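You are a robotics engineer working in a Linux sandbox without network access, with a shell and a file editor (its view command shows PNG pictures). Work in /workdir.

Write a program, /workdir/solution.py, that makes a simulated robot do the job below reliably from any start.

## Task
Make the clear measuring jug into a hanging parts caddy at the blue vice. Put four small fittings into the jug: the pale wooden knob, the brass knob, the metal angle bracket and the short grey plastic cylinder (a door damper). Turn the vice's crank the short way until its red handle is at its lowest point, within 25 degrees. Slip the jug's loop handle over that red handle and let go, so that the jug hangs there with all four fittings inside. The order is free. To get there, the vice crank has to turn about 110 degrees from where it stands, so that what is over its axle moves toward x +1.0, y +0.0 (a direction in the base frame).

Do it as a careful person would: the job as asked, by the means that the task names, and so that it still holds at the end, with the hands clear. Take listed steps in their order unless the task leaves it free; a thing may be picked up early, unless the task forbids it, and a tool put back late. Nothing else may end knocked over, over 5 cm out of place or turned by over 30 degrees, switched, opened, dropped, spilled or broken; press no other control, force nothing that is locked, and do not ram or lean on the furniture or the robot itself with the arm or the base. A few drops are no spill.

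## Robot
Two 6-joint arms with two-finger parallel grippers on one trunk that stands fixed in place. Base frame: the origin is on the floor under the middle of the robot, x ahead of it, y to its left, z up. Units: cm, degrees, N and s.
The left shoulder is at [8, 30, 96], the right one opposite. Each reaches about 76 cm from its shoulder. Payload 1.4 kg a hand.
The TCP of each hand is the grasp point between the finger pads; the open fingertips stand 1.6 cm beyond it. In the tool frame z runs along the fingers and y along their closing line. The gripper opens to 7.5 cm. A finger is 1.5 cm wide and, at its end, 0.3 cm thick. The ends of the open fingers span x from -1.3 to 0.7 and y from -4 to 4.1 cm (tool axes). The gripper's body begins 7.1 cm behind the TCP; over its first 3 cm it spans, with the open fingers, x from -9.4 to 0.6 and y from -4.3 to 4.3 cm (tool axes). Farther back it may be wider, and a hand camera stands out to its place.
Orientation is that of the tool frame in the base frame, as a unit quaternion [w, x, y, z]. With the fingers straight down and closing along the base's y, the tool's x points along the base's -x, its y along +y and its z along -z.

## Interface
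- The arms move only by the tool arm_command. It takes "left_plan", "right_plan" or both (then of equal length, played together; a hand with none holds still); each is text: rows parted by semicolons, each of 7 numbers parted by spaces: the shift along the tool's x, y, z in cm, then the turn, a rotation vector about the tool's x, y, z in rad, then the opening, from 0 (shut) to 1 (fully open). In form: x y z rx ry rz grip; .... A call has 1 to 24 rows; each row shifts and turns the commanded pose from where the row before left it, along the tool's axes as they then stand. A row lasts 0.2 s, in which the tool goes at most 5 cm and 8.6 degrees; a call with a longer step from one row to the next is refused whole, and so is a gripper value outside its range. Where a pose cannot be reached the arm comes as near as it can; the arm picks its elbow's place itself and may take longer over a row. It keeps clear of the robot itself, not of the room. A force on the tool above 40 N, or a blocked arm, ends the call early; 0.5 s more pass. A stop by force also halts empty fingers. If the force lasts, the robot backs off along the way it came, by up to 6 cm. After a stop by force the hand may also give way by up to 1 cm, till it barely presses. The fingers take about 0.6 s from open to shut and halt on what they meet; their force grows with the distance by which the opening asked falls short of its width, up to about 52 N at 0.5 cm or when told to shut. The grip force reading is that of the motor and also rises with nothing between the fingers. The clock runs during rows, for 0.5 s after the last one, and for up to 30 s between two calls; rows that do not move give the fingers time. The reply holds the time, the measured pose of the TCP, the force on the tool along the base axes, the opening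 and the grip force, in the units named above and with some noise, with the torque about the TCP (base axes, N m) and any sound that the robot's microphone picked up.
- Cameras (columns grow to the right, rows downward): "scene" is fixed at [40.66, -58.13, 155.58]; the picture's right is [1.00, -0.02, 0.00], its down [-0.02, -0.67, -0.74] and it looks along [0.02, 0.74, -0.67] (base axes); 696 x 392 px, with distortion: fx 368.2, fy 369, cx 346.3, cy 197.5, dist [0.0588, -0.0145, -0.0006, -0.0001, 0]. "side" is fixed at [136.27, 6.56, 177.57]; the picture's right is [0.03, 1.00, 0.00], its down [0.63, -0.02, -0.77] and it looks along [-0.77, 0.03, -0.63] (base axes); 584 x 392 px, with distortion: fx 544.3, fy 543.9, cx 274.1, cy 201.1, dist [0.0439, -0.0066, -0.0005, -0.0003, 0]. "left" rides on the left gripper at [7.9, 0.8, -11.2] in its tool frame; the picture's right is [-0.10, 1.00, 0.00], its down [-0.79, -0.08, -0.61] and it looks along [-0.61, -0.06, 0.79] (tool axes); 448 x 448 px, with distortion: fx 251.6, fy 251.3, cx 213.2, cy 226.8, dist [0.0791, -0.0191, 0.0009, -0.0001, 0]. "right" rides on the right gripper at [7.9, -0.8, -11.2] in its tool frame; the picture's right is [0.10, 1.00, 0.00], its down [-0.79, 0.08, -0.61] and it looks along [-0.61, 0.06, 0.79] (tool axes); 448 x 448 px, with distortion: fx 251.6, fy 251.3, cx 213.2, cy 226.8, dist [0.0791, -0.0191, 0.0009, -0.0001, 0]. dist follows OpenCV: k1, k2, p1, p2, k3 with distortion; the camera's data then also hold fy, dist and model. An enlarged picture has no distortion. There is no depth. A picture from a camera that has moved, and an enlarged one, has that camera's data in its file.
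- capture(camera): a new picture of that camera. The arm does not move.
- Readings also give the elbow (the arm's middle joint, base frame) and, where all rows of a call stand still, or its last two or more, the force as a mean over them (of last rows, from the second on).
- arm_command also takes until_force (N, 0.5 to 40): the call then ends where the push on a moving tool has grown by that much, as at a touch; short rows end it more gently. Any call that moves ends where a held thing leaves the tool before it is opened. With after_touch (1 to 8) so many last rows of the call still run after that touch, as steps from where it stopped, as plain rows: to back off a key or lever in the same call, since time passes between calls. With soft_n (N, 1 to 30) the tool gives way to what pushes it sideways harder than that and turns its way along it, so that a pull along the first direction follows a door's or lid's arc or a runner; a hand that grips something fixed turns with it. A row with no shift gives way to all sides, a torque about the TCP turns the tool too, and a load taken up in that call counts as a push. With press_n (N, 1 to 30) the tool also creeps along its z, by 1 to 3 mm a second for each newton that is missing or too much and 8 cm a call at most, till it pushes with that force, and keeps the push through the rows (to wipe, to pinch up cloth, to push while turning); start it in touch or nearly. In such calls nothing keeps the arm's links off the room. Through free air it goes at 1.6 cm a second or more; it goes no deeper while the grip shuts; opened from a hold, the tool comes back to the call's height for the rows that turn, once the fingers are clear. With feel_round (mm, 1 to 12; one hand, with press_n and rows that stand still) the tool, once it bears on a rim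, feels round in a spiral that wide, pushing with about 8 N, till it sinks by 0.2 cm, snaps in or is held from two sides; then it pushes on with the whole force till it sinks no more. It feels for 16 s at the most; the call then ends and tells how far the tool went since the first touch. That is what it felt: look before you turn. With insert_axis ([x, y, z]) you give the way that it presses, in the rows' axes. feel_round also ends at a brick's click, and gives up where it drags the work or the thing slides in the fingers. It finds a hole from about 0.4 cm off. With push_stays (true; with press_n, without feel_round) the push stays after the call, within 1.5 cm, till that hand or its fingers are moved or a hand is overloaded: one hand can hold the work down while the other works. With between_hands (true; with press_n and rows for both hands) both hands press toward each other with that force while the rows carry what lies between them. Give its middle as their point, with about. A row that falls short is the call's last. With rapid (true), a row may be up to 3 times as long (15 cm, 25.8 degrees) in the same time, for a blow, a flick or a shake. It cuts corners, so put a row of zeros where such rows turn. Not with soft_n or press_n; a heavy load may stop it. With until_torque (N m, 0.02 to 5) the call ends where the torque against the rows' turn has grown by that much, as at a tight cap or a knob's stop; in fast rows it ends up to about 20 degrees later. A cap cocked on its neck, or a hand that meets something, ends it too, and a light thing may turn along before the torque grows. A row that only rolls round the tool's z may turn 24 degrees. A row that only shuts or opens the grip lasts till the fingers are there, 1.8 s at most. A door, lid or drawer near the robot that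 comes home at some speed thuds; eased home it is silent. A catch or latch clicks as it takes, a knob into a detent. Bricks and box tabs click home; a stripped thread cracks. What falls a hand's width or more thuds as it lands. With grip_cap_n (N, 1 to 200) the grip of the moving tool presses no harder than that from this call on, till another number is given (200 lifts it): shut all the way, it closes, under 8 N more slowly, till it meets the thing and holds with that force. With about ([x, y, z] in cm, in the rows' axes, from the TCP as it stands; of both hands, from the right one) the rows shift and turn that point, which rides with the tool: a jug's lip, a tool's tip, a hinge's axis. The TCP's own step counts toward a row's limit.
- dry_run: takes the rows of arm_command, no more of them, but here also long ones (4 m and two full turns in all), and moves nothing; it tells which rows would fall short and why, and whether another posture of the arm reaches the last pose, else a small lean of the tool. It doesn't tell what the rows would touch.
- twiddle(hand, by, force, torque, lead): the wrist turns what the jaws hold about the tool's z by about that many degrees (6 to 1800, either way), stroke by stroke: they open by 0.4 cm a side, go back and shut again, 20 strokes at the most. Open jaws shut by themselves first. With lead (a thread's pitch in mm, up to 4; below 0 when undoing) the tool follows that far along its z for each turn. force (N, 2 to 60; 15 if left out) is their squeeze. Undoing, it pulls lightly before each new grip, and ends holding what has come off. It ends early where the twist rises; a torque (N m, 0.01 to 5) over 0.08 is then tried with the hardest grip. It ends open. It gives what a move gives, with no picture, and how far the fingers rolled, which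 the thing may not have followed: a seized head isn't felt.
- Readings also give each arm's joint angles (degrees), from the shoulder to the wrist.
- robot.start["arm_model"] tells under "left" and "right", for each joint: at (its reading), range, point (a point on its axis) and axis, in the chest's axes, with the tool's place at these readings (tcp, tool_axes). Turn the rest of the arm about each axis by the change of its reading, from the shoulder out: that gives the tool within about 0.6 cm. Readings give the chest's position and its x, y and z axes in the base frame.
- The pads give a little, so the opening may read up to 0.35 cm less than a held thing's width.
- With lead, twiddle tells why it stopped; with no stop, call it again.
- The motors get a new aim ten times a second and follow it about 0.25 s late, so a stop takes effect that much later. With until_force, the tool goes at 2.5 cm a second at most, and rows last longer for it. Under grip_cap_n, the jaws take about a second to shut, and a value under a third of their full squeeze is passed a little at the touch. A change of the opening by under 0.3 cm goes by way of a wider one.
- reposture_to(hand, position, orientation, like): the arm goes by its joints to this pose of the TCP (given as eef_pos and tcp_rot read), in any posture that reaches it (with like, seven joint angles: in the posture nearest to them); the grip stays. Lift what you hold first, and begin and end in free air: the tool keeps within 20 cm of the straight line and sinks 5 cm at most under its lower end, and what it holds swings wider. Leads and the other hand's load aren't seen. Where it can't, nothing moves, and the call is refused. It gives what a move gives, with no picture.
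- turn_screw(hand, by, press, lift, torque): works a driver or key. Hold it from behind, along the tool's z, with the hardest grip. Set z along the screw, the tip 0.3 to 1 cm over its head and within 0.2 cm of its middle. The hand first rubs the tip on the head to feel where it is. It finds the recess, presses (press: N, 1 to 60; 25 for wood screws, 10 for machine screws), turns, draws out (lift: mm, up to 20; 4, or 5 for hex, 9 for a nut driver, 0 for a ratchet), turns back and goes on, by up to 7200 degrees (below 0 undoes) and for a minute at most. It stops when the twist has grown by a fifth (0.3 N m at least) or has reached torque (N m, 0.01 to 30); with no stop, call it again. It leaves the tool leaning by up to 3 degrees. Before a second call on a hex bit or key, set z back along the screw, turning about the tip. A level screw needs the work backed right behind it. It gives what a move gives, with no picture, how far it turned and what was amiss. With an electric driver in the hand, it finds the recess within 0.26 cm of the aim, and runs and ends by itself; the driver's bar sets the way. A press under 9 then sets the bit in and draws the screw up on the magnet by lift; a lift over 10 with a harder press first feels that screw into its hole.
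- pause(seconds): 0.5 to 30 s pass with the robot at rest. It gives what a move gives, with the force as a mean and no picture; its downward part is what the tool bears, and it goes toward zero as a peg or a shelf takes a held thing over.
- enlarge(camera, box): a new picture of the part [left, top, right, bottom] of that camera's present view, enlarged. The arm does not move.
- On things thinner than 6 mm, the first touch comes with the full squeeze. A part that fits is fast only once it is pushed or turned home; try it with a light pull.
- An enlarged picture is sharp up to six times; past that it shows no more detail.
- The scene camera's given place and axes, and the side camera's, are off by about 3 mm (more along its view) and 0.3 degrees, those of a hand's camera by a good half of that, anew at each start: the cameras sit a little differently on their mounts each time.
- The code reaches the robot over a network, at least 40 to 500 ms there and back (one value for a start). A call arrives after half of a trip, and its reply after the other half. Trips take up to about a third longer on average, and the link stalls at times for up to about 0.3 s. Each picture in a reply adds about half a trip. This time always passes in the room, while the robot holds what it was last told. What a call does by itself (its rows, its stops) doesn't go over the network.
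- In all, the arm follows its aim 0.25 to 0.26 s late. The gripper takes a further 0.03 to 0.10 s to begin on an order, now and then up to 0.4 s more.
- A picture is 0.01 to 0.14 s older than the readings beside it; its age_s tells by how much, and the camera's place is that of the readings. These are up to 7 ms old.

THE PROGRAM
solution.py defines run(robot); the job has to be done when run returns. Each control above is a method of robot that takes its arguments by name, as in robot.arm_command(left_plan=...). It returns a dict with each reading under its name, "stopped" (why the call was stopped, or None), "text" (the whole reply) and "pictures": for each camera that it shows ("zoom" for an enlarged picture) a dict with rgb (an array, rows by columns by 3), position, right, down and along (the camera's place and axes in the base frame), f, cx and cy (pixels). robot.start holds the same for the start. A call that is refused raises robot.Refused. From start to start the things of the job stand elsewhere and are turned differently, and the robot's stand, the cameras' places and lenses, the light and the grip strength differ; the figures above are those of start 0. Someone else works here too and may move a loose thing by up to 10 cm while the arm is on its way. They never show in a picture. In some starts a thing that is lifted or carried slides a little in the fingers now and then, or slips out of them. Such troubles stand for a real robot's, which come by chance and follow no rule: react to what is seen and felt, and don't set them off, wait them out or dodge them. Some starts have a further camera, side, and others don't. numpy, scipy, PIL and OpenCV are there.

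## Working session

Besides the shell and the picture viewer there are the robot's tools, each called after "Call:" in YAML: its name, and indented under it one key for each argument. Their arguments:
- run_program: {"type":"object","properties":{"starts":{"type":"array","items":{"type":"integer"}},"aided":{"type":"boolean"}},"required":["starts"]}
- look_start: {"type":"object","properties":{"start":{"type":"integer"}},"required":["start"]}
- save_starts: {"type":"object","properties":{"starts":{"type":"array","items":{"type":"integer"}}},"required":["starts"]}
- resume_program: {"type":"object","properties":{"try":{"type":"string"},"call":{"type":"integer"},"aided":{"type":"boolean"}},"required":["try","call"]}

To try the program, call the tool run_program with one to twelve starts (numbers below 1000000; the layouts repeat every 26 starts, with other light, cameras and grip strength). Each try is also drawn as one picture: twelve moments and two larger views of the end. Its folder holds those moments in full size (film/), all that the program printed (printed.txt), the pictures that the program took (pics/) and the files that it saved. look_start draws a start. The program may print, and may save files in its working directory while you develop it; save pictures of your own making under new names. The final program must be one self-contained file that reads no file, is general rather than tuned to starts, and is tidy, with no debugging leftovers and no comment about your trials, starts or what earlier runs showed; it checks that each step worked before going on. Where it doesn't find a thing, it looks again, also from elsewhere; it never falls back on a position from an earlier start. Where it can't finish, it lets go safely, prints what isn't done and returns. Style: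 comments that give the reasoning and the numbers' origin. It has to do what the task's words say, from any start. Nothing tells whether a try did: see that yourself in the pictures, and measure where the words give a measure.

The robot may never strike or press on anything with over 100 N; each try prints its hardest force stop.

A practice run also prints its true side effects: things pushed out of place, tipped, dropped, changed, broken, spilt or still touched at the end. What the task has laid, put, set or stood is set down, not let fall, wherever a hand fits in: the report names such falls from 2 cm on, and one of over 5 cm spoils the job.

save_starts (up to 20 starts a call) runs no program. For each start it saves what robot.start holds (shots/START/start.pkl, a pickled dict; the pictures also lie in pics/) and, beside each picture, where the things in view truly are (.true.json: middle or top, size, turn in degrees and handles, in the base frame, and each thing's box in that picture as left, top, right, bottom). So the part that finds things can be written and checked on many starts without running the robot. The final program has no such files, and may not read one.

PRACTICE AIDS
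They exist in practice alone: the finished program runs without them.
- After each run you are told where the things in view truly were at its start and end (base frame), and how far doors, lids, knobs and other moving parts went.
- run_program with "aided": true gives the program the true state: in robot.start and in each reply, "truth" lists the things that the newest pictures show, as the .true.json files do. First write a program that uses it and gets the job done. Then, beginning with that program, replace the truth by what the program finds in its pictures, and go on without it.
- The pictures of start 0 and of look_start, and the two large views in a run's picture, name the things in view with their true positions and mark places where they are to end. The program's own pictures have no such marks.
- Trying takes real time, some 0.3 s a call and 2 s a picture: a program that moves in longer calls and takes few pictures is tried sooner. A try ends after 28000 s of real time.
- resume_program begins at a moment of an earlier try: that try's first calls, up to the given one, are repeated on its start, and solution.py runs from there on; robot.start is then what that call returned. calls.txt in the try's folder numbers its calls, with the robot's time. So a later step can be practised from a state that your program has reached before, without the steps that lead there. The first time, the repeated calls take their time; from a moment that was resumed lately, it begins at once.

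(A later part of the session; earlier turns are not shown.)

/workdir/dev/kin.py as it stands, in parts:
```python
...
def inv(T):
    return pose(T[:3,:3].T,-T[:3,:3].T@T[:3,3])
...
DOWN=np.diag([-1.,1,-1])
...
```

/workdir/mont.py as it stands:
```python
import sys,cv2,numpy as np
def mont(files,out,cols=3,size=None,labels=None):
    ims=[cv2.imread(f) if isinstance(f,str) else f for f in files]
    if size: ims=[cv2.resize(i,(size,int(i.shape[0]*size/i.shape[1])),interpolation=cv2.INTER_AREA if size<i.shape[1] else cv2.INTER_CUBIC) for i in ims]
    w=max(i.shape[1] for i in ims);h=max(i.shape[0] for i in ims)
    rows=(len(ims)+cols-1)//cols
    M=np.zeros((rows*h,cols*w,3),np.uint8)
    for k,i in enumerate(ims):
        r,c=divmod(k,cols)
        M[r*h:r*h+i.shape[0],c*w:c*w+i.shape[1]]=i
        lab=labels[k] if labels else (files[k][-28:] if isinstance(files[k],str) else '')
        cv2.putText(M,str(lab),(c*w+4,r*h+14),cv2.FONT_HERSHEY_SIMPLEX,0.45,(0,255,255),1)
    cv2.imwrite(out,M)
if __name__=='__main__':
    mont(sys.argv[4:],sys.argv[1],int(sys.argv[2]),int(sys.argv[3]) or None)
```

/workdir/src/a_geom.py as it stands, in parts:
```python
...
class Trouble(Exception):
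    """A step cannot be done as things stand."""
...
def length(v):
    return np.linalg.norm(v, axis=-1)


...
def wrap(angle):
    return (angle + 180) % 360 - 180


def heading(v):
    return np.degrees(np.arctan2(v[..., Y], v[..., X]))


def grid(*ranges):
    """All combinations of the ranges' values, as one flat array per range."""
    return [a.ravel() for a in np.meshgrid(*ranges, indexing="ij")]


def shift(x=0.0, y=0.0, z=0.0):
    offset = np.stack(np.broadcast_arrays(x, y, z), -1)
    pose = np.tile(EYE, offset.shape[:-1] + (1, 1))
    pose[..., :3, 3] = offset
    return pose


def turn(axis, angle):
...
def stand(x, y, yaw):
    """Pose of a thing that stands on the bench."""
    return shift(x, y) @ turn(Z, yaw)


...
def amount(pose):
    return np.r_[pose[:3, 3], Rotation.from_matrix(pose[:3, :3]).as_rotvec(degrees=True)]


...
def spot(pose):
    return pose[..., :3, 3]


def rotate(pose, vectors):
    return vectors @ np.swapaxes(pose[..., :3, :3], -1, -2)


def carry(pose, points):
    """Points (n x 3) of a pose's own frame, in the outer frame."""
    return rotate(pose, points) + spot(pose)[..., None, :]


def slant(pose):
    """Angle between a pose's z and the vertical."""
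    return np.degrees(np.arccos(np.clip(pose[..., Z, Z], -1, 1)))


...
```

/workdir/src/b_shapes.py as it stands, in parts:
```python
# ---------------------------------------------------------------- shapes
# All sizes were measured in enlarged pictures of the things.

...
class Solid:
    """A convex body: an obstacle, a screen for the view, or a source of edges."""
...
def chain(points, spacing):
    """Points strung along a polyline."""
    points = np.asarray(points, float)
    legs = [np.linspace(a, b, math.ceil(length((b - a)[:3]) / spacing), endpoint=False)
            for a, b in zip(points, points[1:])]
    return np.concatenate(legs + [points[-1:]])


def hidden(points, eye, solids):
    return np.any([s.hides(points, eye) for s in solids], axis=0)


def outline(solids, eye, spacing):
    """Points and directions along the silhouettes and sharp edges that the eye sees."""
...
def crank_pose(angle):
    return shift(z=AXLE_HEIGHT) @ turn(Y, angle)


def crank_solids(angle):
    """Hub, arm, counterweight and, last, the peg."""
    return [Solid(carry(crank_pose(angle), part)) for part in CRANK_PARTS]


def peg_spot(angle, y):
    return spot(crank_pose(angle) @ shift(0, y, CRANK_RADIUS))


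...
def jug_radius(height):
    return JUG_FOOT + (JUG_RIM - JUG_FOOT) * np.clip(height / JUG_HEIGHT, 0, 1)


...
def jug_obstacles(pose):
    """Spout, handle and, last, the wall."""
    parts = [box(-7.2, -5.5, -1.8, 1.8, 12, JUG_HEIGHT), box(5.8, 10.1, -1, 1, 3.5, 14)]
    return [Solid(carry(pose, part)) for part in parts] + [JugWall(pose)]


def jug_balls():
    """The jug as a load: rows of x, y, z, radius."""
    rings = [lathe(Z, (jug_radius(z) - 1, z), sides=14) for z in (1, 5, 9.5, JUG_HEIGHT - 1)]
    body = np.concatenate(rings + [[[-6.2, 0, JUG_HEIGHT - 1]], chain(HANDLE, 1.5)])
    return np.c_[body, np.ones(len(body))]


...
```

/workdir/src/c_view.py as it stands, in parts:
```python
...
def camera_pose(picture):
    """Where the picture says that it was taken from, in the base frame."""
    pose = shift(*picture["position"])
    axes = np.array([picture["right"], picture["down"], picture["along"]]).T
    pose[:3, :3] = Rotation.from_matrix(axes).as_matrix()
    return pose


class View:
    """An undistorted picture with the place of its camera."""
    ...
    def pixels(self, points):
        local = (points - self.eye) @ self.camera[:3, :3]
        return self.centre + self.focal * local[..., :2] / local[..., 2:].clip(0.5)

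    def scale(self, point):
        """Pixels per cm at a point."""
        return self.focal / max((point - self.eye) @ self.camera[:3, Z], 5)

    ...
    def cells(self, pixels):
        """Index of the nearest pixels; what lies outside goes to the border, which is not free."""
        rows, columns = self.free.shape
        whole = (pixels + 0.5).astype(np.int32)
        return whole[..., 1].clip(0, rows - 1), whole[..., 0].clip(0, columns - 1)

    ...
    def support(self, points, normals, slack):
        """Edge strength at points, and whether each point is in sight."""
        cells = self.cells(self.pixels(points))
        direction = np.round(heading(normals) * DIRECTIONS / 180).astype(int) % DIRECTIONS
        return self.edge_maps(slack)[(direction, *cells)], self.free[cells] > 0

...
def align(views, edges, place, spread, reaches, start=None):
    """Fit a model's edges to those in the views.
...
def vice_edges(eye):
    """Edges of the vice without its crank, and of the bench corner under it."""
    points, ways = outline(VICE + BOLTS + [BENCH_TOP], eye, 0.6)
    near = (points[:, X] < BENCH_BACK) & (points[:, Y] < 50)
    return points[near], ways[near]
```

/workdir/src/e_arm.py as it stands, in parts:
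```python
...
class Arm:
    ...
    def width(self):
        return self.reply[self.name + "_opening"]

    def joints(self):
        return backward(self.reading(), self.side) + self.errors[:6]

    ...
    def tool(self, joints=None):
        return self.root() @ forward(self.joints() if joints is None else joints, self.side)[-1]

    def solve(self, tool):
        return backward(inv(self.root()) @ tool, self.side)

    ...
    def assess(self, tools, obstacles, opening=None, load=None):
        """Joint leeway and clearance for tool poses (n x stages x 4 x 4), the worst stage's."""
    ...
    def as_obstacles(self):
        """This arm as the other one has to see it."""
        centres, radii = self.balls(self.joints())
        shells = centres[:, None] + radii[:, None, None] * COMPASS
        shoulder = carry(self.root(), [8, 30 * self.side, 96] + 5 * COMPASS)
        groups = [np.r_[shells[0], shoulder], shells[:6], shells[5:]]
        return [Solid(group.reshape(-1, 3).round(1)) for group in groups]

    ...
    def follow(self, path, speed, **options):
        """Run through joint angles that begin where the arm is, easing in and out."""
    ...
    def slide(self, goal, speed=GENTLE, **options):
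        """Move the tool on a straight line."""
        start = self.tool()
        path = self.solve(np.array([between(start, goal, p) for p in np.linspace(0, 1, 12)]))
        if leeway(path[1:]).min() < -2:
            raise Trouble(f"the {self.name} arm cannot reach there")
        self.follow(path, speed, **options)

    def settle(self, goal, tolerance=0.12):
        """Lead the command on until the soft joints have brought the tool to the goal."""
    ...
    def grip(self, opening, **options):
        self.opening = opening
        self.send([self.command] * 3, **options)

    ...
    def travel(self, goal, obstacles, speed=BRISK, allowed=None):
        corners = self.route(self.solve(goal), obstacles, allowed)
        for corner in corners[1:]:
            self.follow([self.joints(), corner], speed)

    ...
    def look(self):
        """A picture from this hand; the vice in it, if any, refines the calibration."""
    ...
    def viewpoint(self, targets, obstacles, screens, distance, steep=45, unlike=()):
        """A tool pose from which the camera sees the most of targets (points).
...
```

```bash
cd /workdir/src && cat > d1_vice.py <<'E'
# ---------------------------------------------------------------- finding the vice

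def blueness(view):
    return (-view.tones[..., 1] / 0.3).clip(0, 1)


def redness(view):
    """The peg is as poor in green as in blue, unlike the wood around it."""
    return ((-view.tones[..., 2] - 0.25) / 0.3).clip(0, 1)


def peg_points(angle):
    """Points along the peg's axis (... x 6 x 3)."""
    return peg_spot(np.asarray(angle)[..., None], np.linspace(PEG_TIP + 0.8, PEG_ROOT - 0.8, 6))


def vice_guesses(view):
    """Places in the base frame where a blue body with a red peg fits the picture, best first."""
    inside = np.concatenate([(s.points[::len(s.points) // 8] + 0.6 * s.points.mean(0)) / 1.6
                             for s in VICE[:4]])
    around = chain([[-12, 0, 0], [-12, 30, 0], [12, 30, 0], [12, 0, 0]], 4)
    x, y, yaw = grid(np.arange(25, 95, 2), np.arange(-60, 70, 2), np.arange(0, 360, 15))
    poses = shift(z=BENCH_HEIGHT) @ stand(x, y, yaw)

    def mean(picture, points):
        smooth = cv2.GaussianBlur(picture * view.free, (0, 0), view.focal / 200)
        return smooth[view.cells(view.pixels(carry(poses, points)))].mean(1)

    merit = (mean(blueness(view), inside) - mean(blueness(view), around)
             + mean(redness(view), peg_points(CRANK_START)))
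    guesses = []
    for _ in range(4):
        best = merit.argmax()
        guesses.append(poses[best])
        merit[(np.hypot(x - x[best], y - y[best]) < 8) & (np.abs(wrap(yaw - yaw[best])) < 50)] = -9
    return guesses


def fit_vice(view, guess):
    """Refine a guess at the vice's pose on its edges; returns the pose and the fit's quality."""
    steps, fits = np.arange(-5, 5.1, 0.4), []
    x, y = grid(steps, steps)
    for yaw in range(-18, 19, 4):
        pose = guess @ shift(y=12) @ turn(Z, yaw) @ shift(y=-12)
        points, ways = vice_edges(spot(inv(pose) @ view.camera))
        normals = view.normals(carry(pose, points[::2]), rotate(pose, ways[::2]))
        poses = pose @ shift(x, y)
        slack = math.ceil(0.25 * view.scale(spot(guess)))
        strength, shown = view.support(carry(poses, points[::2]), normals, slack)
        merit = (strength * shown).mean(1)
        fits.append((merit.max(), poses[merit.argmax()]))
    coarse = max(fits, key=lambda fit: fit[0])[1]

    def place(x):
        return coarse @ stand(*x[:3]) @ shift(z=x[3])

    x, _, quality = align([view], vice_edges, place, np.diag([1, 1, 4, 0.3]) ** 2, (10, 8, 6, 4, 3))
    return place(x), quality


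def enlarged(robot, camera, middle=None, radius=None, wide=None):
    """Picture of a camera's whole view, or of a ball that the view wide shows."""
    rows, columns = robot.start["pictures"][camera]["rgb"].shape[:2]
    size = np.array([columns, rows])
    low, high = np.zeros(2), size
    if wide is not None:
        # An enlarged picture keeps the camera's shape and gains nothing past six times.
        half = size * np.clip(radius * wide.scale(middle) / rows, 1 / 12, 1 / 2)
        centre = wide.pixels(middle).clip(half, size - half)
        low, high = centre - half, centre + half
    return robot.enlarge(camera=camera, box=[int(v) for v in (*low, *high)])["pictures"]["zoom"]


def find_vice(robot, camera):
    """The bench frame in the base frame, or None if this camera does not show the vice."""
    picture = enlarged(robot, camera)
    wide = View(picture, camera_pose(picture))
    best, best_quality = None, 0.45
    for guess in vice_guesses(wide):
        picture = enlarged(robot, camera, spot(guess @ shift(0, 10, 5)), 20, wide)
        pose, quality = fit_vice(View(picture, camera_pose(picture)), guess)
        if quality > best_quality:
            best, best_quality = pose, quality
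        if quality > 0.65:
            break
    return best


def crank_angle(view):
    """The crank's angle as a view shows it, or None if it does not show the peg."""
    angles = np.arange(0, 360, 3)
    points = peg_points(angles)
    red = cv2.GaussianBlur(redness(view) * view.free, (0, 0), 0.4 * view.scale(points[0, 0]))
    merit = red[view.cells(view.pixels(points))].mean(1)
    if merit.max() < 0.3:
        return None
    coarse, parts = angles[merit.argmax()], [Solid(part) for part in CRANK_PARTS]

    def edges(eye):
        points, ways = outline(parts, eye, 0.3)
        free = ~hidden(carry(crank_pose(coarse), points), view.eye, VICE)
        return points[free], ways[free]

    x, _, quality = align([view], edges, lambda x: crank_pose(coarse + x[0]) @ shift(y=x[1]),
                          np.diag([6, 0.2]) ** 2, (10, 7, 5, 3))
    return coarse + x[0] if quality > 0.4 else None


E
cat > f_job.py <<'E'
# ---------------------------------------------------------------- the job

TORSO = [box(-14, 14, -40, 40, 78, 91), box(-10, 5, -7, 7, 0, 170)]      # in the base frame
RIM_OPENING = 3.6                       # leaves 1.6 cm of play on either side of the jug's wall
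PEG_SEAT = np.array([7.3, 0, 11.5])     # the peg's centre in the jug's frame, once it hangs
HANG_Y = -5.0                           # where along the peg the handle is to rest
HANG_TILT = 45.0


def rim_grips():
    """Tool poses in the jug's frame that pinch its wall, clear of handle and spout."""
    around, flip, tilt = grid(np.r_[45:151:15, -150:-44:15], (90, -90), (0, 10, 20, 30, 40, 50))
    height = JUG_HEIGHT - 1.7
    flare = math.degrees(math.atan2(JUG_RIM - JUG_FOOT, JUG_HEIGHT))
    return (turn(Z, around) @ shift(jug_radius(height) - 0.15, 0, height) @ turn(Y, flare)
            @ turn(Z, flip) @ turn(Y, -tilt) @ DOWN)


def merit_of(free, gap, enough):
    """How comfortable poses are; negative where they are out of reach or too tight."""
    merit = np.minimum(free, 15) / 15 + np.minimum(gap, 2.5 * enough) / (2.5 * enough)
    return np.where((free > 4) & (gap > enough), merit, -np.inf)


class Job:
    def __init__(self, robot, bench):
        self.robot, self.bench = robot, bench
        self.arms = [Arm(robot, name, bench) for name in ("left", "right")]
        self.fixed = VICE + BOLTS + ROOM + [BENCH_TOP] + [
            Solid(carry(inv(bench), part)) for part in TORSO]
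        self.crank = CRANK_START
        self.jug = None
        self.fittings = {}

    def other(self, arm):
        return self.arms[1 - self.arms.index(arm)]

    def obstacles(self, arm, crank=True, jug=True, but=None):
        found = self.fixed + self.other(arm).as_obstacles()
        if crank:
            found = found + crank_solids(self.crank)
        if jug and self.jug is not None:
            found = found + jug_obstacles(self.jug)
        elif jug:
            # Until the jug is found it may stand anywhere beyond the vice.
            found = found + [Solid(box(BENCH_FRONT - 2, BENCH_BACK, 25, BENCH_WALL, 0, JUG_HEIGHT))]
        return found + [solid for name, fitting in self.fittings.items() if name != but
                        for solid in fitting.solids()]

    def view_of(self, arm, targets, distance, steep=45, unlike=()):
        obstacles = self.obstacles(arm)
        arm.travel(arm.viewpoint(targets, obstacles, VICE, distance, steep, unlike), obstacles)
        arm.grip(arm.opening)
        return arm.look()

    def crank_strokes(self, arm):
        """Merit and tool poses of the best stroke that pushes the peg round to the bottom.

        The shut fingers' straight edge pushes; the hand tips down as the peg
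        sinks, so that the edge keeps facing roughly along the peg's path.
        """
        angles = np.linspace(self.crank, 180, 9)
        first, last, skew, y = grid(range(40, 91, 10), range(25, 66, 10), range(-50, 51, 10), (-7, -6))
        tilt = np.linspace(first, last, len(angles), axis=1)
        tools = (shift(*np.moveaxis(peg_spot(angles, y[:, None]), -1, 0)) @ turn(Y, -tilt) @ DOWN
                 @ turn(X, skew[:, None]) @ shift(-FINGER_EDGE - PEG_RADIUS, 0, 0.6))
        askew = np.abs(180 - angles - tilt).max(1)
        free, gap = arm.assess(tools[:, :1] @ shift(-2, 0, -2), self.obstacles(arm), 0)
        rest = self.obstacles(arm, crank=False)
        for k, angle in enumerate(angles):
            stage = arm.assess(tools[:, k:k + 1], rest + crank_solids(angle)[:-1], 0)
            free, gap = np.minimum(free, stage[0]), np.minimum(gap, stage[1])
        merit = merit_of(free, gap, 0.7) - askew / 40 - np.abs(skew) / 100
        return merit.max(), tools[merit.argmax()]

    def measure_crank(self, arm):
        targets = np.r_[peg_points(self.crank), crank_pose(0)[None, :3, 3], vice_edges(np.array([-20, -10, 20]))[0][::40]]
        eyes = []
        for _ in range(3):
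            view = self.view_of(arm, np.r_[np.tile(targets[:7], (3, 1)), targets[7:]], 27, 20, eyes)
            angle = crank_angle(view)
            if angle is not None:
                self.crank = angle
                return
            eyes.append(view.eye)
        raise Trouble("the crank's red handle is not to be seen")

    def turn_crank(self):
        arm = max(self.arms, key=lambda arm: self.crank_strokes(arm)[0])
        self.park(self.other(arm))
        self.measure_crank(arm)
        for _ in range(3):
            if abs(self.crank - 180) < 10:
                break
            merit, stroke = self.crank_strokes(arm)
            if merit == -np.inf:
                raise Trouble("no hand can reach the crank")
            arm.grip(0)
            arm.travel(stroke[0] @ shift(-2, 0, -2), self.obstacles(arm))
            arm.look()
            arm.slide(stroke[0] @ shift(-0.8))
            arm.follow(np.r_[[arm.joints()], arm.solve(stroke)], GENTLE)
            arm.settle(stroke[-1], 0.3)
            arm.slide(stroke[-1] @ shift(-1.5, 0, -3.5))
            self.crank = 180
            self.measure_crank(arm)
        return arm

    def park(self, arm):
        """Draw a hand back over its own shoulder's side, out of the other's way."""
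        goal = inv(self.bench) @ shift(6, 30 * arm.side, 103) @ turn(Z, 35 * arm.side) @ shift(28) @ turn(Y, -15) @ DOWN
        if length(spot(goal) - spot(arm.tool())) > 3:
            arm.travel(goal, self.obstacles(arm))

    def hanging_poses(self, tilt, yaw):
        """Jug poses (... x stages) from beside the peg's tip to seated on the peg."""
        stages = np.array([[PEG_TIP - 3.5, 2.5], [HANG_Y, 2.5], [HANG_Y, 0]])
        centre = np.moveaxis(peg_spot(self.crank, stages[:, 0]), -1, 0)
        return (shift(*centre) @ turn(Z, yaw[..., None]) @ turn(Y, -tilt[..., None])
                @ shift(*-PEG_SEAT) @ shift(z=stages[:, 1]))

    def hang_merits(self, arm, grips):
        """For each grip the merit, tilt and yaw of the best way to hang the jug with it."""
        tilt, yaw = grid(range(20, 46, 5), (-8, 0, 8))
        poses = self.hanging_poses(tilt, yaw)
        # The last stage is the open hand drawn out along the jug's axis.
        poses = np.concatenate([poses, poses[:, -1:] @ shift(z=5)], 1)
        tools = poses[None] @ grips[:, None, None]
        free, gap = arm.assess(tools.reshape(-1, *tools.shape[2:]),
                               self.obstacles(arm, jug=False), RIM_OPENING, np.zeros((0, 4)))
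        merit = merit_of(free, gap, 1.0).reshape(len(grips), -1)
        merit = merit - (HANG_TILT - tilt) / 15 - np.abs(yaw) / 25
        best = merit.argmax(1)
        return merit.max(1), tilt[best], yaw[best]

    def pinch_merits(self, arm, jugs, grips):
        """Merits (jug poses x grips) of taking or leaving the standing jug."""
        tools = (shift(z=np.array([0, 6])) @ (jugs[:, None] @ grips)[:, :, None]).reshape(-1, 2, 4, 4)
        free, gap = arm.assess(tools, self.obstacles(arm, jug=False), RIM_OPENING, np.zeros((0, 4)))
        return merit_of(free, gap, 1.2).reshape(len(jugs), -1)


E
cd /workdir && cat > dev/lib.py <<'E'
import glob,pickle,json,sys,time,os
sys.path.insert(0,'/workdir')
exec(''.join(open(f).read() for f in sorted(glob.glob('/workdir/src/[a-y]*.py'))))
from mont import mont
np.set_printoptions(precision=2,suppress=True,linewidth=170)
def truths(s):
    T={}
    for c in ['scene','side','left','right']:
        try: th=json.load(open(f'/workdir/shots/{s}/pics/000_{c}.true.json'))['things']
        except Exception: continue
        for t in th: T[(t['name'],tuple(t['centre']))]=t
    return list(T.values())
def named(th,n): return [t for t in th if t['name']==n]
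def true_bench(th):
    c=named(th,'vice crank')[0];return shift(*c['pivot'][:2],86)@turn(Z,heading(np.array(c['axis']))-90)
def true_jug(th):
    j=named(th,'measuring jug')[0];return shift(*j['centre'][:2],86)@turn(Z,j['yaw'])@shift(-1.5)
class Mock:
    def __init__(s,k): s.start=pickle.load(open(f'/workdir/shots/{k}/start.pkl','rb'))
E
cat > /tmp/f.py <<'E'
exec(open('/workdir/dev/lib.py').read())
G=rim_grips()
def desc(g):
    return f"phi {heading(spot(g)):.0f} tilt {180-slant(g):.0f} az {heading(g[:3,2]):.0f}"
for s in range(26):
    th=truths(s);B=true_bench(th);job=Job(Mock(s),B);job.jug=inv(B)@true_jug(th)
    t=time.time()
    out=f"{s} jug {spot(job.jug)[:2]} yaw {heading(job.jug[:3,0]):.0f} |"
    for a in job.arms:
        o=job.other(a);o.as_obstacles=lambda:[]
        job.crank=70;out+=f" {a.name[0]} crank {job.crank_strokes(a)[0]:.2f}"
        job.crank=180;m,tl,yw=job.hang_merits(a,G);p=job.pinch_merits(a,job.jug[None],G)[0]
        k=(m+p).argmax()
        out+=f" hang n{(m>-9).sum()} best {m.max():.1f} pick n{(p>-9).sum()}"+(f" BOTH {m[k]:.1f} {p[k]:.1f} {desc(G[k])} t{tl[k]}" if (m+p)[k]>-9 else '')+' |'
    print(out,round(time.time()-t,1))
E
python3 /tmp/f.py
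```

```text
0 jug [-1.56 45.35] yaw -50 | l crank -inf hang n47 best 2.0 pick n22 BOTH 1.7 2.0 phi -90 tilt 40 az 4 t45 | r crank 1.18 hang n78 best 2.0 pick n0 | 1.6
1 jug [-1.69 49.15] yaw 75 | l crank -inf hang n57 best 2.0 pick n10 BOTH 1.7 2.0 phi -135 tilt 50 az -42 t45 | r crank 0.93 hang n80 best 2.0 pick n0 | 1.1
2 jug [-2.25 41.74] yaw 26 | l crank -inf hang n57 best 2.0 pick n21 BOTH 2.0 2.0 phi -135 tilt 40 az -41 t45 | r crank 0.93 hang n80 best 2.0 pick n0 | 1.0
3 jug [ 1.93 36.36] yaw -115 | l crank -inf hang n47 best 2.0 pick n15 | r crank 1.18 hang n78 best 2.0 pick n0 | 1.4
4 jug [-7.59 42.84] yaw 22 | l crank 1.18 hang n78 best 2.0 pick n17 BOTH 1.3 2.0 phi -75 tilt 40 az 19 t40 | r crank 0.51 hang n71 best 2.0 pick n0 | 1.1
5 jug [ 2.85 35.31] yaw 15 | l crank -inf hang n57 best 2.0 pick n10 BOTH 2.0 2.0 phi -105 tilt 50 az -12 t45 | r crank 0.93 hang n80 best 2.0 pick n0 | 1.2
6 jug [ 3.03 39.08] yaw -139 | l crank 1.18 hang n78 best 2.0 pick n6 | r crank 0.51 hang n71 best 2.0 pick n0 | 1.2
7 jug [-2.78 40.16] yaw -123 | l crank -inf hang n47 best 2.0 pick n24 | r crank 1.18 hang n78 best 2.0 pick n0 | 1.7
8 jug [-5.49 49.52] yaw -71 | l crank -inf hang n0 best -inf pick n21 | r crank 0.93 hang n72 best 2.0 pick n0 | 1.1
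9 jug [-7.07 48.39] yaw -59 | l crank -inf hang n47 best 2.0 pick n30 BOTH 1.7 1.4 phi -90 tilt 40 az 4 t45 | r crank 1.18 hang n78 best 2.0 pick n0 | 1.5
10 jug [-2.84 43.33] yaw -73 | l crank -inf hang n57 best 2.0 pick n11 BOTH 1.7 1.3 phi -75 tilt 50 az 18 t45 | r crank 0.93 hang n80 best 2.0 pick n0 | 1.4
11 jug [-0.07 39.94] yaw 162 | l crank -inf hang n7 best 1.3 pick n17 | r crank 1.15 hang n75 best 2.0 pick n0 | 1.2
12 jug [-0.86 38.25] yaw -64 | l crank -inf hang n57 best 2.0 pick n11 BOTH 1.7 2.0 phi -75 tilt 50 az 18 t45 | r crank 0.93 hang n80 best 2.0 pick n0 | 1.4
13 jug [-8.66 40.97] yaw 107 | l crank 1.18 hang n63 best 2.0 pick n6 BOTH -1.2 2.0 phi 75 tilt 50 az -18 t20 | r crank -inf hang n26 best 2.0 pick n0 | 1.2
14 jug [-1.4 40.5] yaw -4 | l crank -inf hang n57 best 2.0 pick n21 BOTH 2.0 2.0 phi -120 tilt 40 az -26 t45 | r crank 0.93 hang n80 best 2.0 pick n0 | 1.4
15 jug [-6.67 46.81] yaw 59 | l crank -inf hang n7 best 1.3 pick n25 BOTH 1.3 2.0 phi -120 tilt 50 az -27 t40 | r crank 1.15 hang n75 best 2.0 pick n0 | 1.2
16 jug [-7.27 38.75] yaw -11 | l crank 0.93 hang n72 best 2.0 pick n0 | r crank 1.18 hang n93 best 2.0 pick n0 | 1.9
17 jug [ 4.2  39.18] yaw -3 | l crank -inf hang n57 best 2.0 pick n7 BOTH 2.0 2.0 phi -105 tilt 50 az -12 t45 | r crank 0.93 hang n80 best 2.0 pick n0 | 1.2
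18 jug [-7.02 49.01] yaw 157 | l crank -inf hang n47 best 2.0 pick n37 BOTH -0.7 1.7 phi 150 tilt 30 az -114 t20 | r crank 1.18 hang n78 best 2.0 pick n0 | 1.7
19 jug [ 2.62 31.03] yaw -9 | l crank -inf hang n57 best 2.0 pick n10 BOTH 1.9 2.0 phi -120 tilt 50 az -27 t45 | r crank 0.93 hang n80 best 2.0 pick n0 | 1.6
20 jug [ 0.43 45.21] yaw 11 | l crank -inf hang n57 best 2.0 pick n16 BOTH 2.0 2.0 phi -105 tilt 50 az -12 t45 | r crank 0.93 hang n80 best 2.0 pick n0 | 1.5
21 jug [ 1.44 43.18] yaw -153 | l crank -inf hang n57 best 2.0 pick n11 | r crank 0.93 hang n80 best 2.0 pick n0 | 1.5
22 jug [-0.83 41.79] yaw -85 | l crank -inf hang n57 best 2.0 pick n9 | r crank 0.93 hang n80 best 2.0 pick n0 | 1.8
23 jug [-4.81 42.23] yaw 149 | l crank -inf hang n57 best 2.0 pick n22 | r crank 0.93 hang n80 best 2.0 pick n0 | 1.6
24 jug [ 3.88 35.84] yaw 57 | l crank -inf hang n47 best 2.0 pick n14 BOTH 1.7 2.0 phi -135 tilt 50 az -42 t45 | r crank 1.18 hang n78 best 2.0 pick n0 | 1.5
25 jug [ 4.02 31.56] yaw -10 | l crank -inf hang n57 best 2.0 pick n9 BOTH 2.0 2.0 phi -105 tilt 50 az -12 t45 | r crank 0.93 hang n80 best 2.0 pick n0 | 1.5
```

```bash
cd /workdir && cat > src/z_log.py <<'E'
import pickle,time
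np.set_printoptions(precision=2,suppress=True,linewidth=170)
class Logged:
    def __init__(s,robot):
        s._r=robot;s.start=robot.start;s.Refused=robot.Refused;s.log=[];s.truth={};s.note(robot.start)
        s.log.append(dict(call='start',kw={},r=robot.start))
    def note(s,r):
        seen={}
        for t in r.get('truth') or []:
            seen.setdefault(t['name'],[]).append(t)
        s.truth.update(seen)
    def __getattr__(s,name):
        def call(**kw):
            r=getattr(s._r,name)(**kw);s.log.append(dict(call=name,kw=kw,r=r));s.note(r);return r
        return call
    def mark(s,tag,**kw): s.log.append(dict(call='mark',tag=tag,**kw))
    def save(s): pickle.dump(s.log,open('log.pkl','wb'))
def true_bench(robot):
    c=robot.truth['vice crank'][0];return shift(*c['pivot'][:2],86)@turn(Z,heading(np.array(c['axis']))-90)
def true_jug(robot):
    j=robot.truth['measuring jug'][0];return inv(true_bench(robot))@shift(*j['centre'][:2],86)@turn(Z,j['yaw'])@shift(-1.5)
def snap(job,tag,P,r=14):
    for cam in('scene','side'):
        if cam in job.robot.start['pictures']:
            p=job.robot.start['pictures'][cam];w=View(p,camera_pose(p))
            job.robot.mark(tag+' '+cam);enlarged(job.robot,cam,carry(job.bench,np.array([P],float))[0],r,w)
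def state(arm,tag,goal=None):
    r=arm.reply;n=arm.name
    print(tag,'t',r['t'],'tcp',spot(arm.tool()),'miss',amount(inv(arm.tool())@goal) if goal is not None else '','F',r[n+'_contact_force'],'open',r[n+'_opening'],'gf',r[n+'_grasp_force'])
_look=Arm.look
def look(self):
    self.quality=-1;before=self.tool();v=_look(self)
    self.robot.mark('look',arm=self.name,camera=v.camera,errors=self.errors.copy(),quality=self.quality,width=self.width(),tool=self.tool())
    if VERBOSE: print(' look',self.name,'q %.2f'%self.quality,'change',amount(inv(before)@self.tool()))
    return v
Arm.look=look
VERBOSE=True
E
cat > dev/x1.py <<'E'
def run(robot):
    robot=Logged(robot)
    try: main(robot)
    except Trouble as e: print('TROUBLE',e)
    finally: robot.save()
def main(robot):
    bench=find_vice(robot,'scene');print('bench err',amount(inv(true_bench(robot))@bench))
    robot.mark('bench',bench=bench)
    job=Job(robot,bench);job.jug=true_jug(robot)
    arm=job.turn_crank();print('crank',job.crank,robot.truth['vice crank'][0]['now'],arm.name)
    print([ (l['r']['t'],l['r'][arm.name+'_contact_force']) for l in robot.log if l['call']=='arm_command'][-9:])
    left=job.arms[0]
    if arm is not left: job.park(arm)
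    arm=left
    v=job.view_of(arm,vice_edges(np.array([-20,20,30]))[0][::5],32)
    v=job.view_of(arm,np.r_[vice_edges(np.array([-20,20,30]))[0][::15],carry(job.jug,jug_balls()[:,:3])],36,unlike=[v.eye])
    job.jug=true_jug(robot)
    G=rim_grips();m,tl,yw=job.hang_merits(arm,G);p=job.pinch_merits(arm,job.jug[None],G)[0];k=(m+p).argmax();grip=G[k]
    print('grip',heading(spot(grip)),180-slant(grip),tl[k],yw[k],m[k],p[k])
    tool=job.jug@grip
    arm.grip(RIM_OPENING);arm.travel(shift(z=6)@tool,job.obstacles(arm));arm.settle(shift(z=6)@tool);arm.look()
    arm.slide(tool);state(arm,'down',tool);arm.settle(tool);state(arm,'settled',tool);arm.look()
    arm.grip(0);state(arm,'gripped',tool);arm.look();print(robot.truth['measuring jug'])
    b=jug_balls();arm.load=np.c_[carry(inv(grip),b[:,:3]),b[:,3]]
    arm.slide(shift(z=3)@tool);state(arm,'lifted',shift(z=3)@tool);arm.look();snap(job,'lifted',spot(job.jug)+[0,0,10]);print(robot.truth['measuring jug'])
    H=job.hanging_poses(tl[k],yw[k]);T=H@grip
    arm.travel(T[0],job.obstacles(arm,jug=False),2,allowed=lambda t:slant(t@inv(grip))<55);state(arm,'entry',T[0])
    arm.settle(T[0]);arm.look();arm.settle(T[0]);state(arm,'entry',T[0]);snap(job,'entry',[0,-8,-3]);print(robot.truth['measuring jug'])
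    robot.mark('plan',H=H,grip=grip)
    arm.slide(T[1],.5);state(arm,'on',T[1]);arm.look();snap(job,'on',[0,-5,-3])
    arm.slide(T[2],.5);state(arm,'seat',T[2]);arm.settle(T[2]);state(arm,'seat',T[2]);arm.look();snap(job,'seat',[0,-5,-3]);print(robot.truth['measuring jug'])
    arm.grip(1.2);state(arm,'loose');arm.grip(RIM_OPENING);arm.load=np.zeros((0,4));arm.look();snap(job,'free',[0,-5,-3]);print(robot.truth['measuring jug'])
    arm.slide(H[2]@shift(z=7)@grip);robot.pause(seconds=4);arm.look();snap(job,'end',[0,-5,-3]);print(robot.truth['measuring jug'],robot.truth['vice crank'][0]['now'])
E
cat > mk.sh <<'E'
#!/bin/sh
cd /workdir && cat src/[a-y]*.py src/z_log.py "$@" > solution.py && python3 -m py_compile solution.py
E
chmod +x mk.sh && ./mk.sh dev/x1.py
```

```text
(no output)
```

Call:
run_program:
  starts: [14]
  aided: true

```text
start 14: the program ran to its end; ended at 105 s after 72 calls; force stops 0; side effects: none; picture: runs/007_start14/film.png
truly, at the start (base frame, cm): door knob middle [50.6, 8.1, 87.3], turned 1.0 degrees; measuring jug middle [61.1, 38.2, 93.2], turned -4.0 degrees; angle bracket middle [49.5, 14.0, 88.0], turned -97.0 degrees; door damper middle [48.9, 19.7, 86.7], turned -180.0 degrees; door knob middle [48.5, 23.6, 87.3], turned -172.0 degrees; vice crank middle [62.4, -5.1, 91.7], turned to 70.0 degrees (shut -900.0, open 1350.0); vice jaw middle [61.0, 3.9, 95.4], slid to 0.16 (shut -2.0, open 3.0); bar handle middle [70.3, 22.0, 69.5], turned 33.0 degrees
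truly, at the end (base frame, cm): door knob middle [50.6, 8.1, 87.3], turned 1.0 degrees; measuring jug middle [68.6, 43.1, 93.2], turned -6.0 degrees; angle bracket middle [49.5, 14.0, 88.0], turned -97.0 degrees; door damper middle [48.9, 19.7, 86.7], turned -180.0 degrees; door knob middle [48.5, 23.6, 87.3], turned -172.0 degrees; vice crank middle [60.9, -5.1, 89.7], turned to 184.4 degrees (shut -900.0, open 1350.0); vice jaw middle [61.0, 4.2, 95.4], slid to 0.41 (shut -2.0, open 3.0); bar handle middle [70.2, 13.4, 69.5], turned 3.0 degrees
truly, parts that move: vice crank turns from -900 (shut) to 1350 (open) degrees: 70 at the start, 70 to 184.4 on the way, 184.4 at the end; vice jaw slides from -20 (shut) to 30 (open) mm: 1.6 at the start, 1.6 to 4.1 on the way, 4.1 at the end; handle drawer slides from 0 (shut) to 400 (open) mm: 0 at the start, 0 to 0 on the way, 0 at the end; borer switch slides from 0 (shut) to 14 (open) mm: 0 at the start, 0 to 0 on the way, 0 at the end
d t 63.0 tcp [-4.54 35.79 12.92] miss [ 0.1   0.01  0.07  0.1   0.01 -0.05] F [-0.9, -0.5, -2.7] open 3.59 gf 0.0
 look left q 0.84 change [ 0.05 -0.02  0.06  0.13 -0.06 -0.01]
gripped t 64.5 tcp [-4.56 35.77 12.88] miss [ 0.07  0.03  0.05  0.03  0.07 -0.22] F [2.0, 0.5, -0.9] open 0.0 gf 46.1
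 look left q 0.84 change [ 0.02 -0.    0.03  0.07 -0.04 -0.01]
[{'name': 'measuring jug', 'centre': [68.6, 43.1, 93.2], 'size': [17.3, 12.0, 14.5], 'yaw': -6.0, 'tilt': 0, 'foot_top_z': [86.0, 100.5], 'handles': [[76.6, 42.3, 94.0]]}]
lifted t 66.2 tcp [-4.59 35.78 16.08] miss [ 0.18  0.03  0.22  0.19  0.39 -0.18] F [-6.7, -1.1, -2.4] open 0.0 gf 46.3
 look left q 0.86 change [ 0.   -0.01  0.04  0.03 -0.03  0.  ]
[{'name': 'measuring jug', 'centre': [68.6, 43.1, 93.2], 'size': [17.3, 12.0, 14.5], 'yaw': -6.0, 'tilt': 0, 'foot_top_z': [86.0, 100.5], 'handles': [[76.6, 42.3, 94.0]]}]
entry t 82.8 tcp [-10.31 -17.19  -5.01] miss [ 0.25 -0.03  0.05  0.03  0.14  0.01] F [2.2, -3.7, 0.2] open 0.0 gf 45.7
 look left q -1.00 change [-0.  0.  0.  0. -0. -0.]
entry t 83.8 tcp [-10.33 -17.15  -5.33] miss [-0.05  0.07  0.04  0.18  0.   -0.09] F [-0.3, 1.0, 1.3] open 0.0 gf 46.1
[{'name': 'measuring jug', 'centre': [68.6, 43.1, 93.2], 'size': [17.3, 12.0, 14.5], 'yaw': -6.0, 'tilt': 0, 'foot_top_z': [86.0, 100.5], 'handles': [[76.6, 42.3, 94.0]]}]
on t 88.3 tcp [-10.36  -9.67  -5.93] miss [-0.7   0.1   0.05 -0.35 -0.55 -0.48] F [1.6, -4.4, -1.2] open 0.0 gf 46.4
 look left q -1.00 change [-0.  0.  0.  0. -0.  0.]
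seat t 90.8 tcp [-8.5  -9.95 -6.75] miss [ 0.27 -0.06  0.02  0.16  0.2   0.02] F [-3.9, 4.7, 3.3] open 0.0 gf 46.2
seat t 93.8 tcp [-8.46 -9.92 -7.06] miss [-0.03  0.02 -0.05 -0.12  0.08 -0.08] F [-1.0, 0.2, 1.7] open 0.0 gf 46.2
 look left q -1.00 change [ 0.  0. -0. -0. -0. -0.]
[{'name': 'measuring jug', 'centre': [68.6, 43.1, 93.2], 'size': [17.3, 12.0, 14.5], 'yaw': -6.0, 'tilt': 0, 'foot_top_z': [86.0, 100.5], 'handles': [[76.6, 42.3, 94.0]]}]
loose t 95.4 tcp [-8.47 -9.91 -7.08] miss  F [-0.8, 0.2, 2.0] open 1.2 gf 0.3
 look left q -1.00 change [-0.  0.  0. -0.  0.  0.]
[{'name': 'measuring jug', 'centre': [68.6, 43.1, 93.2], 'size': [17.3, 12.0, 14.5], 'yaw': -6.0, 'tilt': 0, 'foot_top_z': [86.0, 100.5], 'handles': [[76.6, 42.3, 94.0]]}]
 look left q 0.58 change [-0. -0. -0.  0. -0.  0.]
[{'name': 'measuring jug', 'centre': [68.6, 43.1, 93.2], 'size': [17.3, 12.0, 14.5], 'yaw': -6.0, 'tilt': 0, 'foot_top_z': [86.0, 100.5], 'handles': [[76.6, 42.3, 94.0]]}] 184.4
```

```bash
cd /workdir && head -30 runs/007_start14/printed.txt | cut -c1-260; python3 - <<'E'
import pickle
L=pickle.load(open('/workdir/runs/007_start14/log.pkl','rb'))
for i,l in enumerate(L):
    if l['call']=='mark': continue
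    r=l['r'];j=[t['centre'] for t in r.get('truth',[]) if t['name']=='measuring jug']
    if 25<i<62: print(i,l['call'],r.get('t'),r.get('left_eef_pos'),j)
E
```

```text
bench err [-0.37  0.75 -0.59  0.    0.   -0.14]
 look right q 0.75 change [ 0.23  0.39  1.21 -0.41  0.74 -2.22]
 look right q 0.42 change [ 0.  0. -0. -0.  0. -0.]
 look right q 0.81 change [-0.19  0.17  0.04 -0.05 -0.59 -0.08]
crank 184.05856996861618 184.4 right
[(15.9, [-4.4, -2.1, 1.1]), (21.1, [-4.6, -1.6, -0.5]), (22.1, [-2.8, -0.6, 1.3]), (23.1, [5.0, 1.3, 3.6]), (24.1, [2.3, -0.3, 3.7]), (25.1, [-5.8, -1.6, 3.0]), (28.1, [11.3, 4.3, 0.7]), (30.6, [2.1, 0.7, -0.5]), (31.8, [3.2, -0.1, 0.2])]
 look left q 0.75 change [ 0.03  0.22 -1.3   4.47 -1.65 -1.35]
 look left q 0.83 change [-0.41 -0.55 -0.57 -0.01  0.27  0.04]
grip -119.99999999999999 40.1168789035047 45 0 2.0 2.0
 look left q 0.88 change [ 0.07 -0.06  0.24  0.13 -0.15 -0.01]
down t 59.1 tcp [-4.61 35.68 12.44] miss [-0.2   0.16 -0.29 -0.39 -0.45  0.05] F [5.5, 1.9, 1.3] open 3.59 gf 0.1
settled t 63.0 tcp [-4.54 35.79 12.92] miss [ 0.1   0.01  0.07  0.1   0.01 -0.05] F [-0.9, -0.5, -2.7] open 3.59 gf 0.0
 look left q 0.84 change [ 0.05 -0.02  0.06  0.13 -0.06 -0.01]
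gripped t 64.5 tcp [-4.56 35.77 12.88] miss [ 0.07  0.03  0.05  0.03  0.07 -0.22] F [2.0, 0.5, -0.9] open 0.0 gf 46.1
 look left q 0.84 change [ 0.02 -0.    0.03  0.07 -0.04 -0.01]
[{'name': 'measuring jug', 'centre': [68.6, 43.1, 93.2], 'size': [17.3, 12.0, 14.5], 'yaw': -6.0, 'tilt': 0, 'foot_top_z': [86.0, 100.5], 'handles': [[76.6, 42.3, 94.0]]}]
lifted t 66.2 tcp [-4.59 35.78 16.08] miss [ 0.18  0.03  0.22  0.19  0.39 -0.18] F [-6.7, -1.1, -2.4] open 0.0 gf 46.3
 look left q 0.86 change [ 0.   -0.01  0.04  0.03 -0.03  0.  ]
[{'name': 'measuring jug', 'centre': [68.6, 43.1, 93.2], 'size': [17.3, 12.0, 14.5], 'yaw': -6.0, 'tilt': 0, 'foot_top_z': [86.0, 100.5], 'handles': [[76.6, 42.3, 94.0]]}]
entry t 82.8 tcp [-10.31 -17.19  -5.01] miss [ 0.25 -0.03  0.05  0.03  0.14  0.01] F [2.2, -3.7, 0.2] open 0.0 gf 45.7
 look left q -1.00 change [-0.  0.  0.  0. -0. -0.]
entry t 83.8 tcp [-10.33 -17.15  -5.33] miss [-0.05  0.07  0.04  0.18  0.   -0.09] F [-0.3, 1.0, 1.3] open 0.0 gf 46.1
[{'name': 'measuring jug', 'centre': [68.6, 43.1, 93.2], 'size': [17.3, 12.0, 14.5], 'yaw': -6.0, 'tilt': 0, 'foot_top_z': [86.0, 100.5], 'handles': [[76.6, 42.3, 94.0]]}]
on t 88.3 tcp [-10.36  -9.67  -5.93] miss [-0.7   0.1   0.05 -0.35 -0.55 -0.48] F [1.6, -4.4, -1.2] open 0.0 gf 46.4
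 look left q -1.00 change [-0.  0.  0.  0. -0.  0.]
seat t 90.8 tcp [-8.5  -9.95 -6.75] miss [ 0.27 -0.06  0.02  0.16  0.2   0.02] F [-3.9, 4.7, 3.3] open 0.0 gf 46.2
seat t 93.8 tcp [-8.46 -9.92 -7.06] miss [-0.03  0.02 -0.05 -0.12  0.08 -0.08] F [-1.0, 0.2, 1.7] open 0.0 gf 46.2
 look left q -1.00 change [ 0.  0. -0. -0. -0. -0.]
[{'name': 'measuring jug', 'centre': [68.6, 43.1, 93.2], 'size': [17.3, 12.0, 14.5], 'yaw': -6.0, 'tilt': 0, 'foot_top_z': [86.0, 100.5], 'handles': [[76.6, 42.3, 94.0]]}]
loose t 95.4 tcp [-8.47 -9.91 -7.08] miss  F [-0.8, 0.2, 2.0] open 1.2 gf 0.3
26 arm_command 40.2 [41.29, 21.51, 106.33] [[61.1, 38.2, 93.2]]
27 enlarge None None [[61.1, 38.2, 93.2]]
29 arm_command 45.0 [39.59, 37.68, 112.23] [[61.1, 38.2, 93.2]]
30 arm_command 46.2 [39.5, 37.61, 112.15] [[61.1, 38.2, 93.2]]
31 enlarge None None [[61.1, 38.2, 93.2]]
33 arm_command 48.1 [39.5, 37.59, 112.15] [[61.1, 38.2, 93.2]]
34 arm_command 50.8 [42.79, 35.06, 111.37] [[61.1, 38.2, 93.2]]
35 arm_command 53.4 [47.39, 36.48, 109.97] [[61.1, 38.2, 93.2]]
36 arm_command 56.4 [57.1, 33.14, 103.18] [[68.6, 43.1, 93.2]]
37 enlarge None None [[68.6, 43.1, 93.2]]
39 arm_command 59.1 [56.72, 33.17, 97.01] [[68.6, 43.1, 93.2]]
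40 arm_command 60.1 [56.81, 33.23, 97.17] [[68.6, 43.1, 93.2]]
41 arm_command 61.0 [56.78, 33.32, 97.19] [[68.6, 43.1, 93.2]]
42 arm_command 62.0 [56.76, 33.3, 97.19] [[68.6, 43.1, 93.2]]
43 arm_command 63.0 [56.81, 33.27, 97.47] [[68.6, 43.1, 93.2]]
44 enlarge None None [[68.6, 43.1, 93.2]]
46 arm_command 64.5 [56.8, 33.27, 97.51] [[68.6, 43.1, 93.2]]
47 enlarge None None [[68.6, 43.1, 93.2]]
49 arm_command 66.2 [56.87, 33.3, 100.76] [[68.6, 43.1, 93.2]]
50 enlarge None None [[68.6, 43.1, 93.2]]
53 enlarge None None [[68.6, 43.1, 93.2]]
55 enlarge None None [[68.6, 43.1, 93.2]]
56 arm_command 72.3 [51.35, 6.03, 123.6] [[68.6, 43.1, 93.2]]
57 arm_command 77.0 [45.17, -24.22, 111.69] [[68.6, 43.1, 93.2]]
58 arm_command 81.5 [48.74, -20.6, 81.11] [[68.6, 43.1, 93.2]]
59 arm_command 82.8 [51.41, -18.42, 79.43] [[68.6, 43.1, 93.2]]
60 arm_command 83.8 [51.39, -18.38, 79.12] [[68.6, 43.1, 93.2]]
61 enlarge None None [[68.6, 43.1, 93.2]]
```

View /workdir/runs/007_start14/film.png

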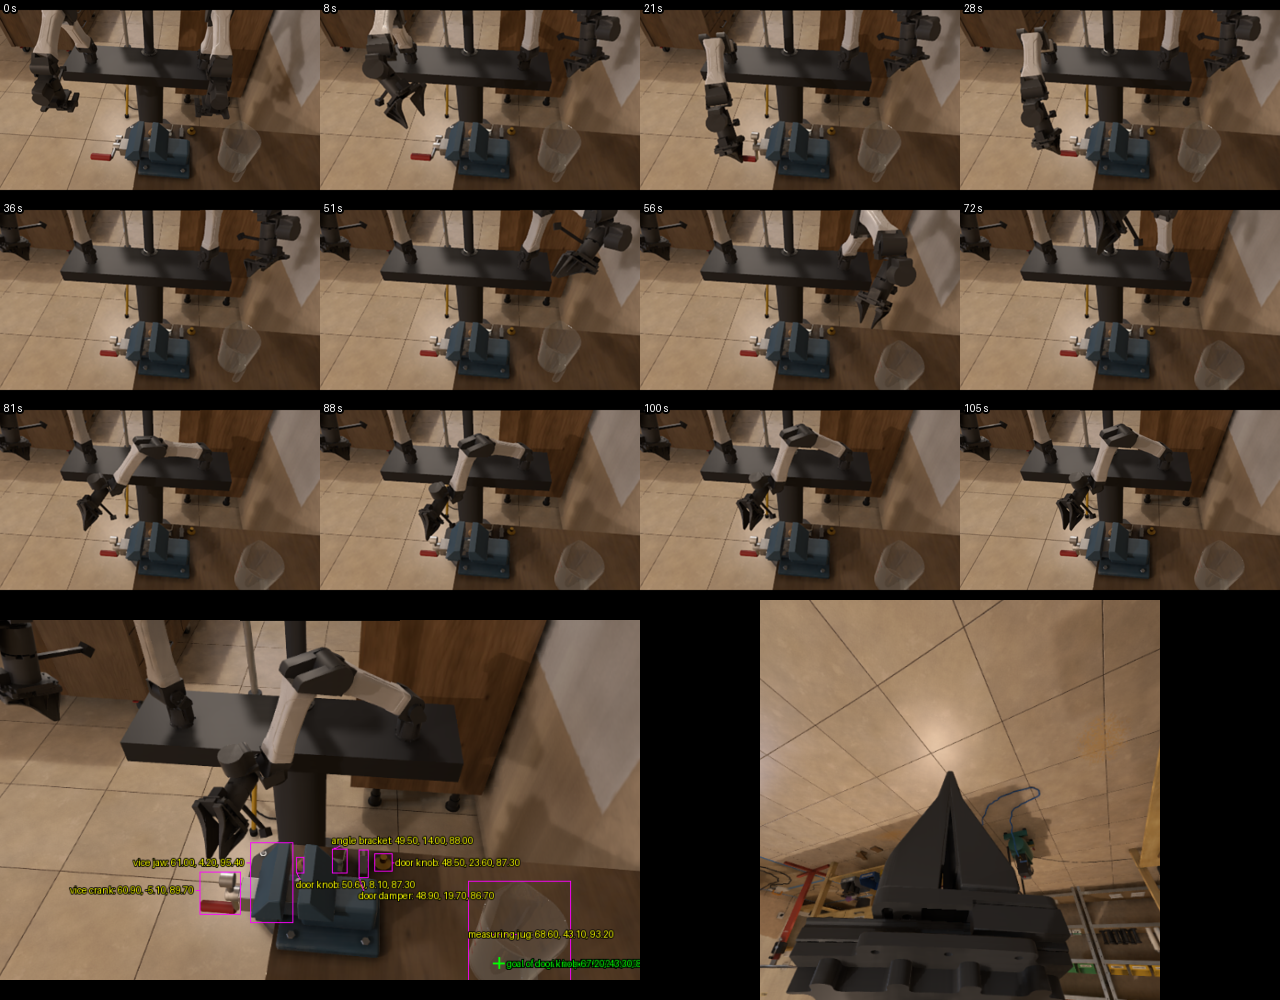

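```bash
cd /workdir && python3 - <<'E'
s=open('dev/x1.py').read()
a=s.index("    job.jug=true_jug(robot)\n    G=");b=s.index("    arm.slide(tool);state")
s=s[:a]+'''    for _ in range(3):
        job.jug=true_jug(robot)
        G=rim_grips();m,tl,yw=job.hang_merits(arm,G);p=job.pinch_merits(arm,job.jug[None],G)[0];k=(m+p).argmax();grip=G[k]
        print('grip',heading(spot(grip)),180-slant(grip),tl[k],yw[k],m[k],p[k])
        if (m+p)[k]<-9: return
        tool=job.jug@grip
        arm.grip(RIM_OPENING);arm.travel(shift(z=6)@tool,job.obstacles(arm));arm.settle(shift(z=6)@tool);arm.look()
        if length(spot(true_jug(robot))-spot(job.jug))<.3: break
'''+s[b:]
s=s.replace("print(robot.truth['measuring jug'])","pj(robot)").replace("print(robot.truth['measuring jug'],robot.truth['vice crank'][0]['now'])","pj(robot)")
s+='''
def pj(robot):
    j=robot.truth['measuring jug'][0];print('   jug',carry(inv(true_bench(robot)),np.array([j['centre']]+j['handles'])).ravel(),j['yaw'],j['tilt'],j['size'],'crank',robot.truth['vice crank'][0]['now'])
'''
open('dev/x1.py','w').write(s)
E
./mk.sh dev/x1.py
```

```text
(no output)
```

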